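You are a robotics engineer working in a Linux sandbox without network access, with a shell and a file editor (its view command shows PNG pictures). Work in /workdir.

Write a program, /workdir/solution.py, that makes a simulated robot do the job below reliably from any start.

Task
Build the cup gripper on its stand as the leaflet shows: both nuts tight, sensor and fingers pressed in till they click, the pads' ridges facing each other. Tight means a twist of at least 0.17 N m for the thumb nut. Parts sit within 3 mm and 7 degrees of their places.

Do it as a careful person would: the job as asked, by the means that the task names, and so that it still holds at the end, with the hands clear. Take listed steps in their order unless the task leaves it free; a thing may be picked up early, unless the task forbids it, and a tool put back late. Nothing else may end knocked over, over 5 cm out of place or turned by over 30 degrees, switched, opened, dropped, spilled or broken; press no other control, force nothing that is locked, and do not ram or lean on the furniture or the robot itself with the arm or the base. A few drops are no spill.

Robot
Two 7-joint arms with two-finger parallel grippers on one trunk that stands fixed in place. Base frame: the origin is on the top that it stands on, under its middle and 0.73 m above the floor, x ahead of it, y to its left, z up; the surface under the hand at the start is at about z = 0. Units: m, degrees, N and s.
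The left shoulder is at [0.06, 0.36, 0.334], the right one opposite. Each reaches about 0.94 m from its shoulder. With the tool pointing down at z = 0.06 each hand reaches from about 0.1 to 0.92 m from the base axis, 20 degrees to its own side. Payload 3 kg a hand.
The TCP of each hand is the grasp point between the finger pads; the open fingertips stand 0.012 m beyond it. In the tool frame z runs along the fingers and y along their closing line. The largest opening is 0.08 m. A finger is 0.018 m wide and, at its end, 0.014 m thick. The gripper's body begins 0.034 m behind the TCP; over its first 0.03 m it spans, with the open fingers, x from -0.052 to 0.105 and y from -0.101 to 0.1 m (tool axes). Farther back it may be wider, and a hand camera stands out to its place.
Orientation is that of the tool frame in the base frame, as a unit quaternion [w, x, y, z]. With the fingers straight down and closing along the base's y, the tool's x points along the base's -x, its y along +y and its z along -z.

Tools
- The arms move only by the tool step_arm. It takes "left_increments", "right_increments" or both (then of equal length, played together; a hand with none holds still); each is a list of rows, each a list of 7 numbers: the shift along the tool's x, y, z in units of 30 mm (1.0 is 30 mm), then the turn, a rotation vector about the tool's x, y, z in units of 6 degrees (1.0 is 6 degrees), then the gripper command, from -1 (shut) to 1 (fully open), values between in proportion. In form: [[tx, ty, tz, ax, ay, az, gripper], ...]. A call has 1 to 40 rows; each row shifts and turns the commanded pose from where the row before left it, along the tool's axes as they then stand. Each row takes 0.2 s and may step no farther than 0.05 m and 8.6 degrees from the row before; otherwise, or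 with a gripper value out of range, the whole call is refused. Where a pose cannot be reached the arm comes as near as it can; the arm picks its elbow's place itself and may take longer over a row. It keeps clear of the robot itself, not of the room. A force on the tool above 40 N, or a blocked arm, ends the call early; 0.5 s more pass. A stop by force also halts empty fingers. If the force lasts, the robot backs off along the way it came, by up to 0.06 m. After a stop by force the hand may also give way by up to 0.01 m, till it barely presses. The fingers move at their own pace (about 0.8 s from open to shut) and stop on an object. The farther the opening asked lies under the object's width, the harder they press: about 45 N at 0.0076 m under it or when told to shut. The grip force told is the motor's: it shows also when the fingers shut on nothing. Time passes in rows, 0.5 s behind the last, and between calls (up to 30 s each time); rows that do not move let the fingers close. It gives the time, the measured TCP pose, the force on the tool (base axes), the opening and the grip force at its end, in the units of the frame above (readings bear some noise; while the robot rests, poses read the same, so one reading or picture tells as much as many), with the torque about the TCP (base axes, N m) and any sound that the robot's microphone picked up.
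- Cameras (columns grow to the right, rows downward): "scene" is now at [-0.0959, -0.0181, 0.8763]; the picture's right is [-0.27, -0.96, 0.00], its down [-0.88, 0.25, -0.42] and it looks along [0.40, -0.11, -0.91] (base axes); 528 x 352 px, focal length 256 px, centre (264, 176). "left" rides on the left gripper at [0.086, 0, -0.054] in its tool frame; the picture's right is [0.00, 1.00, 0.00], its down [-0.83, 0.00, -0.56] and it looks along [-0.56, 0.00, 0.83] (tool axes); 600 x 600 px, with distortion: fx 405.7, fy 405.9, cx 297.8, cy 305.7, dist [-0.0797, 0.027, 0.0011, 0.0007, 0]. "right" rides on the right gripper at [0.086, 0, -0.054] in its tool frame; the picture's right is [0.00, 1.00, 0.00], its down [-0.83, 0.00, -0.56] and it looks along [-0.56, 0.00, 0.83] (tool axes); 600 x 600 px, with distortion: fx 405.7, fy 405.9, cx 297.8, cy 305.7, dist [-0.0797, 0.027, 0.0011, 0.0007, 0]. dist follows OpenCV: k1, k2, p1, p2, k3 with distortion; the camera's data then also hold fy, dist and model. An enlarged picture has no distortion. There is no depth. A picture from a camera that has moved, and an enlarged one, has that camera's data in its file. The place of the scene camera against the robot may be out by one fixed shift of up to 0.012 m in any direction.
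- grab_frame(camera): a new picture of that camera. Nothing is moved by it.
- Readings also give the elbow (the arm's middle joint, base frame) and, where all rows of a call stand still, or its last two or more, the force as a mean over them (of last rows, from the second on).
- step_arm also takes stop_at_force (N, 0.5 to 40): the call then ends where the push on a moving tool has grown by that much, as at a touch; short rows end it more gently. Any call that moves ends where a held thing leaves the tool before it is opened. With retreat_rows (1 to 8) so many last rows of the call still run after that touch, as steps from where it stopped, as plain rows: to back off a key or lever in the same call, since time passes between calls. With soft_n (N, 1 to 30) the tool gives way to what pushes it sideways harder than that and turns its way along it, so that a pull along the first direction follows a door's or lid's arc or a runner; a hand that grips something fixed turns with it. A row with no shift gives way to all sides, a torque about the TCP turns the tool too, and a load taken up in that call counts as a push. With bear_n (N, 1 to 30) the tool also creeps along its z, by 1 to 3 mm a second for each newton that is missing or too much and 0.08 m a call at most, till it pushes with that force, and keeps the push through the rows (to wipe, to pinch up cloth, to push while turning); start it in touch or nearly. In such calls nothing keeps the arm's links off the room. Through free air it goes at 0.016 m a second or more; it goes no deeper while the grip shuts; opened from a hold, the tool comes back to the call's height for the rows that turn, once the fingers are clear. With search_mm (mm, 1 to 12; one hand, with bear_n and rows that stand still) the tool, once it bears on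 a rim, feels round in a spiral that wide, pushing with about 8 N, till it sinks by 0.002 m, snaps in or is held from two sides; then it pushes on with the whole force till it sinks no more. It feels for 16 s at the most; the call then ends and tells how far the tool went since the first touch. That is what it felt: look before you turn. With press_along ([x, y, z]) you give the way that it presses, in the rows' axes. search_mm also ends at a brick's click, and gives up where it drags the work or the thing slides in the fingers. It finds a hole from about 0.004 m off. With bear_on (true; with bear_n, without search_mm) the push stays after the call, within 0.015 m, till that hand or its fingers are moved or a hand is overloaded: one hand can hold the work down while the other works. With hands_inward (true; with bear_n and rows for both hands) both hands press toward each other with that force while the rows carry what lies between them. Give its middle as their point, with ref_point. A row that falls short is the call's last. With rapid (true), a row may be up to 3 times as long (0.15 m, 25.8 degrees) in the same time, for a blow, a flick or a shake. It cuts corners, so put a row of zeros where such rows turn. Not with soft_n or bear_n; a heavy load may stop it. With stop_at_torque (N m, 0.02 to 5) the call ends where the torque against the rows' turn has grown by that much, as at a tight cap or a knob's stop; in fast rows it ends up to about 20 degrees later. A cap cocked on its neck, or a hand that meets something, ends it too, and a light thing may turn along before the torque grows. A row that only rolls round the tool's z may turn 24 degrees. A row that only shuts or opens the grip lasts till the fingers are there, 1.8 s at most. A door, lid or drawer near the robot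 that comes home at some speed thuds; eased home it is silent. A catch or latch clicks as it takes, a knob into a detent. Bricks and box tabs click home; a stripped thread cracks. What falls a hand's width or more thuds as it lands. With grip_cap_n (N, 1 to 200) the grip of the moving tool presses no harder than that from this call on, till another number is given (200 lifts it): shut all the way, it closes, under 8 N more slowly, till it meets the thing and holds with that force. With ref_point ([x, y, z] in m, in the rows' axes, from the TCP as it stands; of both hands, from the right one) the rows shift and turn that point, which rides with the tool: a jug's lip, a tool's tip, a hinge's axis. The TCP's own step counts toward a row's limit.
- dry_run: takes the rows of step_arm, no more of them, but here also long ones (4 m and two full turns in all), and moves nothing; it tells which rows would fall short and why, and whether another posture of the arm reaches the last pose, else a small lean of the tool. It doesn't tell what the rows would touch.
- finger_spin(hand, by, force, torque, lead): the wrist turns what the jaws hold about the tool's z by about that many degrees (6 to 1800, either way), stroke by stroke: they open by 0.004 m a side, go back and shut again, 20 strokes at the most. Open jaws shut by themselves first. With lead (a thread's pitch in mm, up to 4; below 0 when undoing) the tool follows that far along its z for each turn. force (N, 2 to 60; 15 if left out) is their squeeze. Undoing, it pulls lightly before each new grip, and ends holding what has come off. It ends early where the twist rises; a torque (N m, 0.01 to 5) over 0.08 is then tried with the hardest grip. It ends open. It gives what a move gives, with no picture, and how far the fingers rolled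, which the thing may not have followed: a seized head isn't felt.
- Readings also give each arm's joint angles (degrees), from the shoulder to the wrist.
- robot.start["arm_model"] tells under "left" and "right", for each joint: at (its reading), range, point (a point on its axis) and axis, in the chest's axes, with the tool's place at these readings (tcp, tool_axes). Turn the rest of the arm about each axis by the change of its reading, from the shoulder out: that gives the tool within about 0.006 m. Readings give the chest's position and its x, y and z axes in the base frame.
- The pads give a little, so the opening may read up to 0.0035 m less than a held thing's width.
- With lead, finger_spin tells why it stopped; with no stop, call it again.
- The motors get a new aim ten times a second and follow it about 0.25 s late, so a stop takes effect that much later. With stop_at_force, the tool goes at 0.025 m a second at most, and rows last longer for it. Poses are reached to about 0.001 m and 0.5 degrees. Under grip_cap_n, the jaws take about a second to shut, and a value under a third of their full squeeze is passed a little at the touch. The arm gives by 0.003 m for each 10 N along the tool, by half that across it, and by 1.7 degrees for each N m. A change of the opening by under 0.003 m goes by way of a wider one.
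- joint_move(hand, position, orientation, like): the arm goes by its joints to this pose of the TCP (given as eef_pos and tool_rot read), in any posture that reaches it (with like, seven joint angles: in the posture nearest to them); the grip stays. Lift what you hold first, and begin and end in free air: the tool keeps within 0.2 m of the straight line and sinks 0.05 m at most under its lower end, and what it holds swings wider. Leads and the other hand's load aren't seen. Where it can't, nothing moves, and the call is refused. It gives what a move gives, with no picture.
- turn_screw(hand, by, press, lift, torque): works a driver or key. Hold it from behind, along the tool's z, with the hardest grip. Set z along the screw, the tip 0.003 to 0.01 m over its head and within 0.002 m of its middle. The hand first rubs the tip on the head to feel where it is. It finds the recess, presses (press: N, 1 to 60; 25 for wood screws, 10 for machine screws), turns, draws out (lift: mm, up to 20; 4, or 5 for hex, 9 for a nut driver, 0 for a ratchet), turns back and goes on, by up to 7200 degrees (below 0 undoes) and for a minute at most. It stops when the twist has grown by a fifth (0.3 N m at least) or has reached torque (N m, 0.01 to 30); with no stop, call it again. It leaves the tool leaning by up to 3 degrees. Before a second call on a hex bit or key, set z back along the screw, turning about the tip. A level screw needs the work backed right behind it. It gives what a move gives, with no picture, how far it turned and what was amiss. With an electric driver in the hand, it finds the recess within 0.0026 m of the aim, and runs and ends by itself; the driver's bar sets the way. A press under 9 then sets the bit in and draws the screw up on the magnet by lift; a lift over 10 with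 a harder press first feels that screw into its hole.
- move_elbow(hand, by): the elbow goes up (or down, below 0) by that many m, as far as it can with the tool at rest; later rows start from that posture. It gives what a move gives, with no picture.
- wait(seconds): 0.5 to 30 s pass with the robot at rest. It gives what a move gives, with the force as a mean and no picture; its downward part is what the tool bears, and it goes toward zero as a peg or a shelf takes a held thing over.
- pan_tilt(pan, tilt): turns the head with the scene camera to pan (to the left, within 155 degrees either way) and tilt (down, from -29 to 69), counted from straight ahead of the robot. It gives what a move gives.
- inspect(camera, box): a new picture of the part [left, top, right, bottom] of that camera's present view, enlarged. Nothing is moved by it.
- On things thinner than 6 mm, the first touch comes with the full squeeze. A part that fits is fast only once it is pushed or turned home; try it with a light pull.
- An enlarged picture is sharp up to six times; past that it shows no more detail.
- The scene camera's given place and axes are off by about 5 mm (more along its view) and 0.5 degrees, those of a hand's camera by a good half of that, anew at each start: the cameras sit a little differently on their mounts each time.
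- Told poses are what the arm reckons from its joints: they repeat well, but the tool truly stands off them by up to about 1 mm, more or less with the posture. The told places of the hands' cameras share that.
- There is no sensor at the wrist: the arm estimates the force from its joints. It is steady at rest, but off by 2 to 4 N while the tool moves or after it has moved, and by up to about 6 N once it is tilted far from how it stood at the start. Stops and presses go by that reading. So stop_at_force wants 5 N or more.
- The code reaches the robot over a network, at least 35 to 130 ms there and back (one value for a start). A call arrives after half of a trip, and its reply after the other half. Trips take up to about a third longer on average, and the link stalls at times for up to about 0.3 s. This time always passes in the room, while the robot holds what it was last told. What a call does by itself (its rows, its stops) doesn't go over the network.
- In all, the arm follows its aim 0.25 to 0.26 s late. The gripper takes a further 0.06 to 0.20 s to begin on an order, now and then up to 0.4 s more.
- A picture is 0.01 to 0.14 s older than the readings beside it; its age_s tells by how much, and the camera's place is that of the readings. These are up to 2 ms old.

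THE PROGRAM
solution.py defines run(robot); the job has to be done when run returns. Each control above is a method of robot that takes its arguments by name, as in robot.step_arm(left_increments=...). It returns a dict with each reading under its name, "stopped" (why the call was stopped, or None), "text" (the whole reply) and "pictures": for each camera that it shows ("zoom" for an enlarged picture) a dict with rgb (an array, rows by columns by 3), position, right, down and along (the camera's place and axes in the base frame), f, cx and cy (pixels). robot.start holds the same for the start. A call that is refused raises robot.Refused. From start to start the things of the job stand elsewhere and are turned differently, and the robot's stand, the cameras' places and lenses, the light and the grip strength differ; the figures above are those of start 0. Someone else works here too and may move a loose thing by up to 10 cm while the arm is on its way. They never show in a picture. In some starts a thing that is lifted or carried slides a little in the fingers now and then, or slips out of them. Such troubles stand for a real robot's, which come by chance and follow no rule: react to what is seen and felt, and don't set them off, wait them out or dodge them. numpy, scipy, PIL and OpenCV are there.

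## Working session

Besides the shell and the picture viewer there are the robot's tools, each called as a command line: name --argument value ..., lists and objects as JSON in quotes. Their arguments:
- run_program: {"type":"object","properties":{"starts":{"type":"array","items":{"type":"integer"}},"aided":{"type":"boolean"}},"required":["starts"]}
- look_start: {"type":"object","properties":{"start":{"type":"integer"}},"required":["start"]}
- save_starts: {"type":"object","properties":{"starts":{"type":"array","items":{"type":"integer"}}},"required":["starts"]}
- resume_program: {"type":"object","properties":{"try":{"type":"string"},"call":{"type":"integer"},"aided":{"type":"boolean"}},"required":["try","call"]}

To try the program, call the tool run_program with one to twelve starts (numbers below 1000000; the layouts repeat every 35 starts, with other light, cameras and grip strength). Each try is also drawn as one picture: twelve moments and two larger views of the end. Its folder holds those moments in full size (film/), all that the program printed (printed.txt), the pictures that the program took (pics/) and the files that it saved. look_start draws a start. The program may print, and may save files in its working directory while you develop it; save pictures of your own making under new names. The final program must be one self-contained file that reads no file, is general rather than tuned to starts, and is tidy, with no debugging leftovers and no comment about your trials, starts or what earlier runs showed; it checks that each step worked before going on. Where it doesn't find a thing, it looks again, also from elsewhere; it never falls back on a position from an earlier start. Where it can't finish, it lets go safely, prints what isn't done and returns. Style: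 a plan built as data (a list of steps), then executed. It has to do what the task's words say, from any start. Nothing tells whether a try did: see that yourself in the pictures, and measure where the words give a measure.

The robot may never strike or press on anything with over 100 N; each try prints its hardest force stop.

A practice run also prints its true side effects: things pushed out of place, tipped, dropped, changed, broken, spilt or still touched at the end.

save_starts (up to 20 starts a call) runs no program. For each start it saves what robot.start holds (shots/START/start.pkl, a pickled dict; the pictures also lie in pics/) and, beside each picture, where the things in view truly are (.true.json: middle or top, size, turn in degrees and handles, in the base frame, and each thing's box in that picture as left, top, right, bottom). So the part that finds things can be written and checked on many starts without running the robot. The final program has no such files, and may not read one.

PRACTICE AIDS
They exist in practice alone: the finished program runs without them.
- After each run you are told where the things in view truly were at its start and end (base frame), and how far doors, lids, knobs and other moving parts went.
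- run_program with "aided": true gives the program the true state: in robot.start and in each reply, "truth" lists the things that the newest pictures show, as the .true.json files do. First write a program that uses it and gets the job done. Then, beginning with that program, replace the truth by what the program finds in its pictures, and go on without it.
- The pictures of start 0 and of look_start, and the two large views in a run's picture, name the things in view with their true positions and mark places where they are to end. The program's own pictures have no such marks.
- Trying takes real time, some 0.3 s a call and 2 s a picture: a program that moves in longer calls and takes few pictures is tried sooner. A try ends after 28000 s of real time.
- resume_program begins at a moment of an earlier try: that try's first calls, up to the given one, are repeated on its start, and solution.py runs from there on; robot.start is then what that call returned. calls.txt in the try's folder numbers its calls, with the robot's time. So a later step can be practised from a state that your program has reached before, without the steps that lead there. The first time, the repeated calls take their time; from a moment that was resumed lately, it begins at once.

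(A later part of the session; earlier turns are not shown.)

```bash
cd /workdir && grep -v '  #' runs/026_start26/log.txt | cut -c1-200 | head -150
```

```text
   9    EXTRA grab_frame {'taken': ''}
  45 cal left 5 [-1.33 -0.    6.77  0.25  0.13  0.19  1.04 -2.54  0.67  0.   -0.06 -0.02] 65.5
 147 cal right 5 [ 1.82 -0.56 -0.77 -0.22 -0.07 -0.   -1.12  1.39  0.28 -0.03  0.01 -0.08] 16.1
 234 leaflet [628.62  15.8 ] [ 0.85  0.38 -0.9   0.   -0.63  0.  ]
 234 found pad(200,-350,152|0.81) notebook(609,467,101|0.61) slide(394,-115,164|0.64) rail(355,165,74|0.70) finger(367,-314,101|0.64) holder(357,-252,100|0.43) motor(201,235,56|0.81) sensor(488,-246,0
 234 == checkpoint disc call 103
 234 grasp left disc(395,391,43|0.49) [395 391 15 yaw 88 tilt 0] 0 72.0 16
 273   took 0.88 12 [-0.05 -0.1   0.38  0.  ] shut [ 0.13  0.07 -0.05] w 57.1 held [-0.24 -0.13 -0.27  0.12 -0.23  0.06] bias [ 0.08  0.11 -0.09  0.23  0.02 -0.04] 0.99
 276   fitting [ 0.  0. 28.  0.] 39.0 78
 290   load [-0.05  0.03  2.88  0.14  0.22 -0.45] 0.96
 293    stop left stopped in row 3 (left hand): the held thing left the tool; the commanded pose is now the measured one [-0.77  0.5  -0.3  -0.2  -0.11  0.18]
 293 SETBACK the disc met something above its seat
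 295 == checkpoint disc call 128
 329 grasp left disc(181,37,75|0.58) [181 37 15 yaw -14 tilt 0] 0 72.0 16
 359   took 0.45 12 [-0.11 -0.02  0.19 -0.16] shut [ 1.49 -1.38  2.92] w 57.8 held [ 1.47 -1.77  0.65 -0.02  0.23  2.86] bias [ 0.05  0.09  0.14 -0.34  0.   -0.08] 0.41
 363   fitting [  0.   0.  28. 180.] 40.0 80
 372   load [-0.03  0.07 -0.16  0.05 -0.33  0.02] 0.46
 377   load [ 0.06  0.06 -0.13  0.03 -0.21  0.04] 0.44
 377   aim stand [309.14   0.45   0.31  89.6 ] base [0.   0.02 0.02]
 378    miss [-0.15 -0.08 -0.07]
 380   entered [ 0.75 -0.98 84.93] [0.6 0.6 8.6]
 381    stop left stopped in row 3 (left hand): the force on the tool changed by as much as was asked; the commanded pose now li [  1.65   1.51 -42.51  -0.87  -0.2    0.37]
 381   lowered [ 1.15 -1.38 82.83] [ 1.6 -3.7 -1.2]
 381 SETBACK not lowered
 383   fitting [ 0.  0. 28.  0.] 40.0 81
 392   load [ 5.78 -0.06 -8.73  0.36  0.33 -0.07] 0.63
 397   load [-0.03  0.02  0.05  0.26  0.03 -0.07] 0.55
 397   aim stand [309.46   0.68   0.28  89.55] base [ 0.01 -0.   -0.01]
 399    stop left stopped in row 1 (left hand): the force on the tool changed by as much as was asked; the commanded pose now li [-0.38 -0.57 -2.58 -0.65 -0.14 -0.43]
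 399 SETBACK not lowered
 400   fitting [  0.   0.  28. 180.] 49.0 99
 408   load [-0.22  0.01 -0.04  0.1  -0.26 -0.01] 0.58
 412   load [ 0.07  0.02  0.08  0.09  0.31 -0.07] 0.55
 412   aim stand [309.26   0.33   0.19  89.57] base [-0.  0. -0.]
 414    miss [ 0.78 -0.27  2.31]
 416    stop left stopped in row 4 (left hand): the force on the tool changed by as much as was asked; the commanded pose now li [ 1.04  0.77 -9.1  -0.52  0.49  0.45]
 416   lowered [ 0.98 -0.67 91.11] [0.8 0.4 0.2]
 423    EXTRA step_arm {'the left tool went since the first touch': [0.0018, -0.0003, -0.0443]}
 423    bore 10 [  1.4  -0.2 -44.3] [ 1.9 -0.8 -0.5] 
 423   searched [ 2.38 -0.87 46.81] [ 1.9 -0.8 -0.5]
 424 == checkpoint lowered call 206
 429   seat [-0.14 -0.26 -0.12 -0.23  0.   -1.1 ] 0.95 stand [-0.17 -0.49  0.29  0.01 -0.05  0.01]
 429 == checkpoint ring call 211
 429 grasp left ring(451,265,163|0.61) [451 265 14 yaw -151 tilt 0] 0 72.0 5
 454   took 0.92 12 [-0.02  0.11 -0.13  0.02] shut [-0.9   0.54 -0.02] w 56.9 held [ 0.03  0.12 -0.78 -0.26 -0.02 -0.08] bias [-0.2  -0.2   0.22 -0.2   0.03  0.09] 0.98
 457   fitting [ 0.  0. 40.  0.] 27.0 54
 462   load [-0.11  0.02  0.01  0.03  0.07 -0.05] 0.94
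 467   load [-0.14  0.05  0.06  0.13  0.    0.06] 0.95
 467   aim stand [309.2    0.46   0.32  89.45] base [-0.03  0.06 -0.08]
 469    miss [0.78 0.43 0.34]
 471   entered [ 0.78  0.43 70.94] [ 1.7 -0.3  0.7]
 474   lowered [ 0.18  0.33 26.94] [ 1.  -0.3 -0.6]
 475 == checkpoint lowered call 240
 481   seat [ 0.69 -0.13  0.3   0.04  0.    0.32] 0.94 stand [-0.31 -0.04  0.14  0.03  0.01  0.06]
 481 == checkpoint motor call 245
 481 grasp right motor(197,234,56|0.66) [198 234 33 yaw 176 tilt -12] 0 72.0 17
 524   took 0.99 12 [-0.02 -0.1   0.14 -0.04] shut [-0.06  0.07  0.05] w 57.6 held [-0.03 -0.2   0.11 -0.26  0.06 -0.21] bias [ 0.08 -0.17  0.1  -0.2  -0.11 -0.1 ] 0.97
 527   fitting [ 0.  0. 50.  0.] 0.0 13
 531   load [-0.12 -0.11  0.09 -0.14 -0.11 -0.01] 0.95
 536   load [-0.14 -0.06  0.12 -0.06 -0.08 -0.07] 0.94
 536   aim stand [309.89  -0.01   0.04  89.83] base [-0.01  0.06  0.  ]
 537    miss [0.42 0.66 0.  ]
 540   entered [ 0.12  0.16 60.1 ] [ 0.4 -1.1 -2.2]
 544   lowered [-0.48  0.36  0.6 ] [-1.4 -0.5 -2.1]
 545 == checkpoint lowered call 278
 550   seat [-0.    0.46 -0.35 -0.08  0.11  0.18] 0.94 stand [-0.11 -0.07  0.04  0.02  0.   -0.06]
 550 == checkpoint rail call 283
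 550 grasp right rail(352,164,74|0.59) [352 164 15 yaw 74 tilt 0] 0 66.0 3
 577   took 0.76 12 [-0.02 -0.14  0.31  0.02] shut [ 0.03  0.08 -0.01] w 51.9 held [-0.2  -0.11  0.48  0.12  0.34  0.21] bias [ 0.08 -0.    0.08  0.04 -0.2  -0.04] 0.56
 580   fitting [ 0.  0. 80.  0.] 0.0 0
 583   load [-0.01  0.03 -0.06 -0.25 -0.18  0.03] 0.61
 588   load [ 0.01 -0.    0.06 -0.28  0.04 -0.05] 0.61
 588   aim stand [310.13   0.51  -0.1   89.85] base [-0.14  0.08  0.02]
 590    miss [ 0.08 -0.57  0.07]
 591   entered [ 0.58 -0.07 29.57] [-0.1  0.6 -0.7]
 594   lowered [-0.42  0.13 -0.23] [ 0.2 -0.5  0.4]
 595 == checkpoint lowered call 311
 601   seat [ 0.16  0.54 -0.52  0.03 -0.19  0.16] 0.49 stand [-0.19  0.1  -0.    0.02 -0.01  0.01]
 601 == checkpoint pinion call 316
 601 grasp right pinion(250,417,6|0.49) [251 416 18 yaw 141 tilt -12] 0 30.0 17
 601    dry right hand would fall short: row 35, 39 (row 35: the arm would meet the other arm; short by 0.01 m and 2.0 degrees; no clear posture reaches the last pose from here; it does with the tool 
 601    dry right hand would fall short: row 37, 40 (row 37: the arm would meet the other arm; short by 0.023 m and 0.0 degrees; no clear posture reaches the last pose from here; it does with the tool
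 601    dry right hand would fall short: row 38 (row 38: the arm would meet the other arm; short by 0.02 m and 0.0 degrees; no clear posture reaches the last pose from here; it does with the tool turn
 601    dry right hand would fall short: row 39 (row 39: the arm would meet the other arm; short by 0.029 m and 0.0 degrees; no clear posture reaches the last pose from here; it does with the tool tur
 601    dry right hand would fall short: row 39 (row 39: the arm would meet the other arm; short by 0.033 m and 0.0 degrees; no clear posture reaches the last pose from here; it does with the tool tur
 601    dry right hand would fall short: row 39, 40 (row 39: the arm would meet the other arm; short by 0.024 m and 0.0 degrees; no clear posture reaches the last pose from here; it does with the tool
 601    dry right hand would fall short: row 38, 39, 40 (row 38: the arm would meet the other arm; short by 0.039 m and 0.0 degrees; no clear posture reaches the last pose from here; it does with the 
 601 grasp right pinion(250,417,6|0.49) [251 416 18 yaw -38 tilt 12] 0 30.0 24
 601    dry right hand would fall short: row 35, 38, 39, 40 (row 35: the arm would meet the other arm; short by 0.006 m and 2.0 degrees; no clear posture reaches the last pose from here)
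 601    dry right hand would fall short: row 37, 38, 39, 40 (row 37: the arm would meet the other arm; short by 0.022 m and 0.0 degrees; no clear posture reaches the last pose from here)
 601    dry right hand would fall short: row 38, 39, 40 (row 38: the arm would meet the other arm; short by 0.021 m and 0.0 degrees; no clear posture reaches the last pose from here)
 601    dry right hand would fall short: row 39, 40 (row 39: the arm would meet the other arm; short by 0.039 m and 0.0 degrees; no clear posture reaches the last pose from here)
 601    dry right hand would fall short: row 39, 40 (row 39: the arm would meet the other arm; short by 0.021 m and 0.0 degrees; no clear posture reaches the last pose from here)
 601    dry right hand would fall short: row 39, 40 (row 39: the arm would meet the other arm; short by 0.005 m and 0.0 degrees; no clear posture reaches the last pose from here)
 601    dry right hand would fall short: row 39, 40 (row 39: the arm would meet the other arm; short by 0.016 m and 0.0 degrees; no clear posture reaches the last pose from here)
 601 grasp right pinion(250,417,6|0.49) [251 417 18 yaw 156 tilt -12] 0 30.0 27
 601    dry right hand would fall short: row 36, 40 (row 36: the arm would meet the other arm; short by 0.009 m and 2.0 degrees; no clear posture reaches the last pose from here; it does with the tool
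 601    dry right hand would fall short: row 37, 39, 40 (row 37: the arm would meet the other arm; short by 0.021 m and 0.0 degrees; no clear posture reaches the last pose from here; it does with the 
 601    dry right hand would fall short: row 38, 40 (row 38: the arm would meet the other arm; short by 0.019 m and 0.0 degrees; no clear posture reaches the last pose from here; it does with the tool
 601    dry right hand would fall short: row 39 (row 39: the arm would meet the other arm; short by 0.035 m and 0.0 degrees; no clear posture reaches the last pose from here; it does with the tool tur
 601    dry right hand would fall short: row 39, 40 (row 39: the arm would meet the other arm; short by 0.018 m and 0.0 degrees; no clear posture reaches the last pose from here; it does with the tool
 601    dry right hand would fall short: row 39, 40 (row 39: the arm would meet the other arm; short by 0.022 m and 0.0 degrees; no clear posture reaches the last pose from here; it does with the tool
 601    dry right hand would fall short: row 38, 39, 40 (row 38: the arm would meet the other arm; short by 0.01 m and 0.0 degrees; no clear posture reaches the last pose from here; it does with the t
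 601 grasp right pinion(250,417,6|0.49) [251 416 19 yaw -38 tilt 24] 0 30.0 30
 601    dry right hand would fall short: row 40 (row 40: the arm would meet the other arm; short by 0.007 m and 2.0 degrees; another posture of the arm reaches the last pose)
 634   took 1.32 12 [-0.01  0.03 -0.34  0.03] shut [-0.56  0.13  5.03] w 14.7 held [-0.32  0.41 -0.72 -0.   -0.05  4.91] bias [-0.16  0.23  0.43  0.61  0.44  0.06] 0.82
 639   load [ 0.14 -0.03 -0.2  -0.07  0.42 -0.09] 0.82
 639   put pinion(290,240,17|1.00)
 643   load [ 0.04 -0.04  0.66 -0.03  0.56  0.13] 0.85
 654 == checkpoint pinion call 366
 654 grasp right pinion(290,240,17|1.00) [290 240 16 yaw -27 tilt 0] 0 30.0 3
 672   took 1.34 12 [ 0.2  -0.08 -0.4  -0.03] shut [0.05 0.18 0.13] w 14.7 held [-0.34  0.36 -0.78  0.04 -0.16  0.11] bias [ 0.02 -0.01  0.06 -0.46 -0.46  0.03] 0.83
 675   fitting [ 0.  0. 88. 45.] 6.0 12
 681   load [ 0.    0.04 -0.    0.02  0.03 -0.07] 0.85
 685   load [ 0.12  0.03 -0.08  0.03 -0.11 -0.03] 0.8
 685   aim stand [310.23   0.18   0.02  89.83] base [0.15 0.08 0.  ]
 687    miss [ 0.56  0.66 -0.02]
 689   entered [0.76 0.66 9.18] [-1.6 -5.6  9.1]
 689   lowered [0.76 0.66 9.18] [-1.6 -5.6  9.1]
 696    EXTRA step_arm {'the right tool went since the first touch': [0.0009, -0.0015, -0.0039]}
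 696    bore 10 [ 1.36 -1.04 -1.02] [-1.4  0.5  2.2] 
 696   searched [ 1.36 -1.04  5.28] [-1.4  0.5  2.2]
 698 == checkpoint lowered call 395
 704   seat [-0.56 -0.05  0.06 -0.06  0.03  0.  ] 0.72 stand [ 0.17 -0.03  0.06  0.04  0.03  0.07]
 704 == checkpoint slide call 400
 704 grasp right slide(391,-114,163|0.50) [392 -114 27 yaw -16 tilt 24] 0 43.0 77
 724   took 0.75 12 [ 0.05  0.29 -0.01 -0.05] shut [-1.   -0.86  0.02] w 37.9 held [-0.35 -0.32 -0.55  0.03  0.15 -0.02] bias [ 0.12  0.02  0.3  -0.01  0.32 -0.03] 0.68
 727   fitting [ 50.   0.  88. 180.] 0.0 24
 736   load [-0.03 -0.08  0.12  0.    0.06 -0.  ] 0.69
 740   load [ 0.3  -0.06 -0.18 -0.05 -0.12  0.12] 0.67
 740   aim stand [310.2    0.26  -0.05  89.93] base [ 0.09 -0.28 -0.16]
 742    miss [-0.1  -0.42  0.32]
 743   entered [ 0.5  -0.02  5.72] [-1.4 -1.7 -0.3]
 745   lowered [ 0.6   0.08 -0.08] [-0.6 -1.3  0.3]
 746 == checkpoint lowered call 428
 752   seat [-0.22 -0.02  0.36 -0.05  0.05 -0.02] 0.63 stand [ 0.05 -0.09  0.12  0.04  0.02 -0.03]
 752 == checkpoint slide call 433
 752 grasp right slide(195,-68,97|0.62) [195 -68 22 yaw 7 tilt 0] 0 38.0 19
 771 SETBACK the slide is not between the fingers
 774 == checkpoint slide call 444
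 774 grasp left slide(197,-67,97|0.58) [197 -67 23 yaw 7 tilt 0] 0 38.0 3
 817 grasp left slide(96,-84,91|0.59) [97 -84 25 yaw 1 tilt 24] 0 38.0 38
 838   took 0.65 12 [-0.01  0.24  0.51 -0.12] shut [-0.91  0.05 -0.18] w 23.2 held [-0.01  0.46 -0.1  -0.02 -0.22 -0.32] bias [ 0.05  0.02  0.1  -1.21  0.03  0.06] 0.73
 842   load [ 0.04 -0.11  0.03 -0.   -0.12 -0.06] 0.68
 842   put slide(214,179,62|1.00)
 847   load [-2.62 -0.1   4.47  0.19  0.94 -0.14] 0.7
 857 == checkpoint slide call 502
 857 grasp right slide(214,179,62|1.00) [214 179 24 yaw 62 tilt 0] 0 52.0 9
 888   took 0.76 12 [0.   0.07 0.02 0.05] shut [-0.26 -0.48  0.05] w 38.1 held [-0.52 -0.05 -0.51 -0.2   0.12 -0.04] bias [ 0.08  0.   -0.12 -0.04 -0.13 -0.  ] 0.58
 891   fitting [-50.   0.  88.   0.] 0.0 3
```

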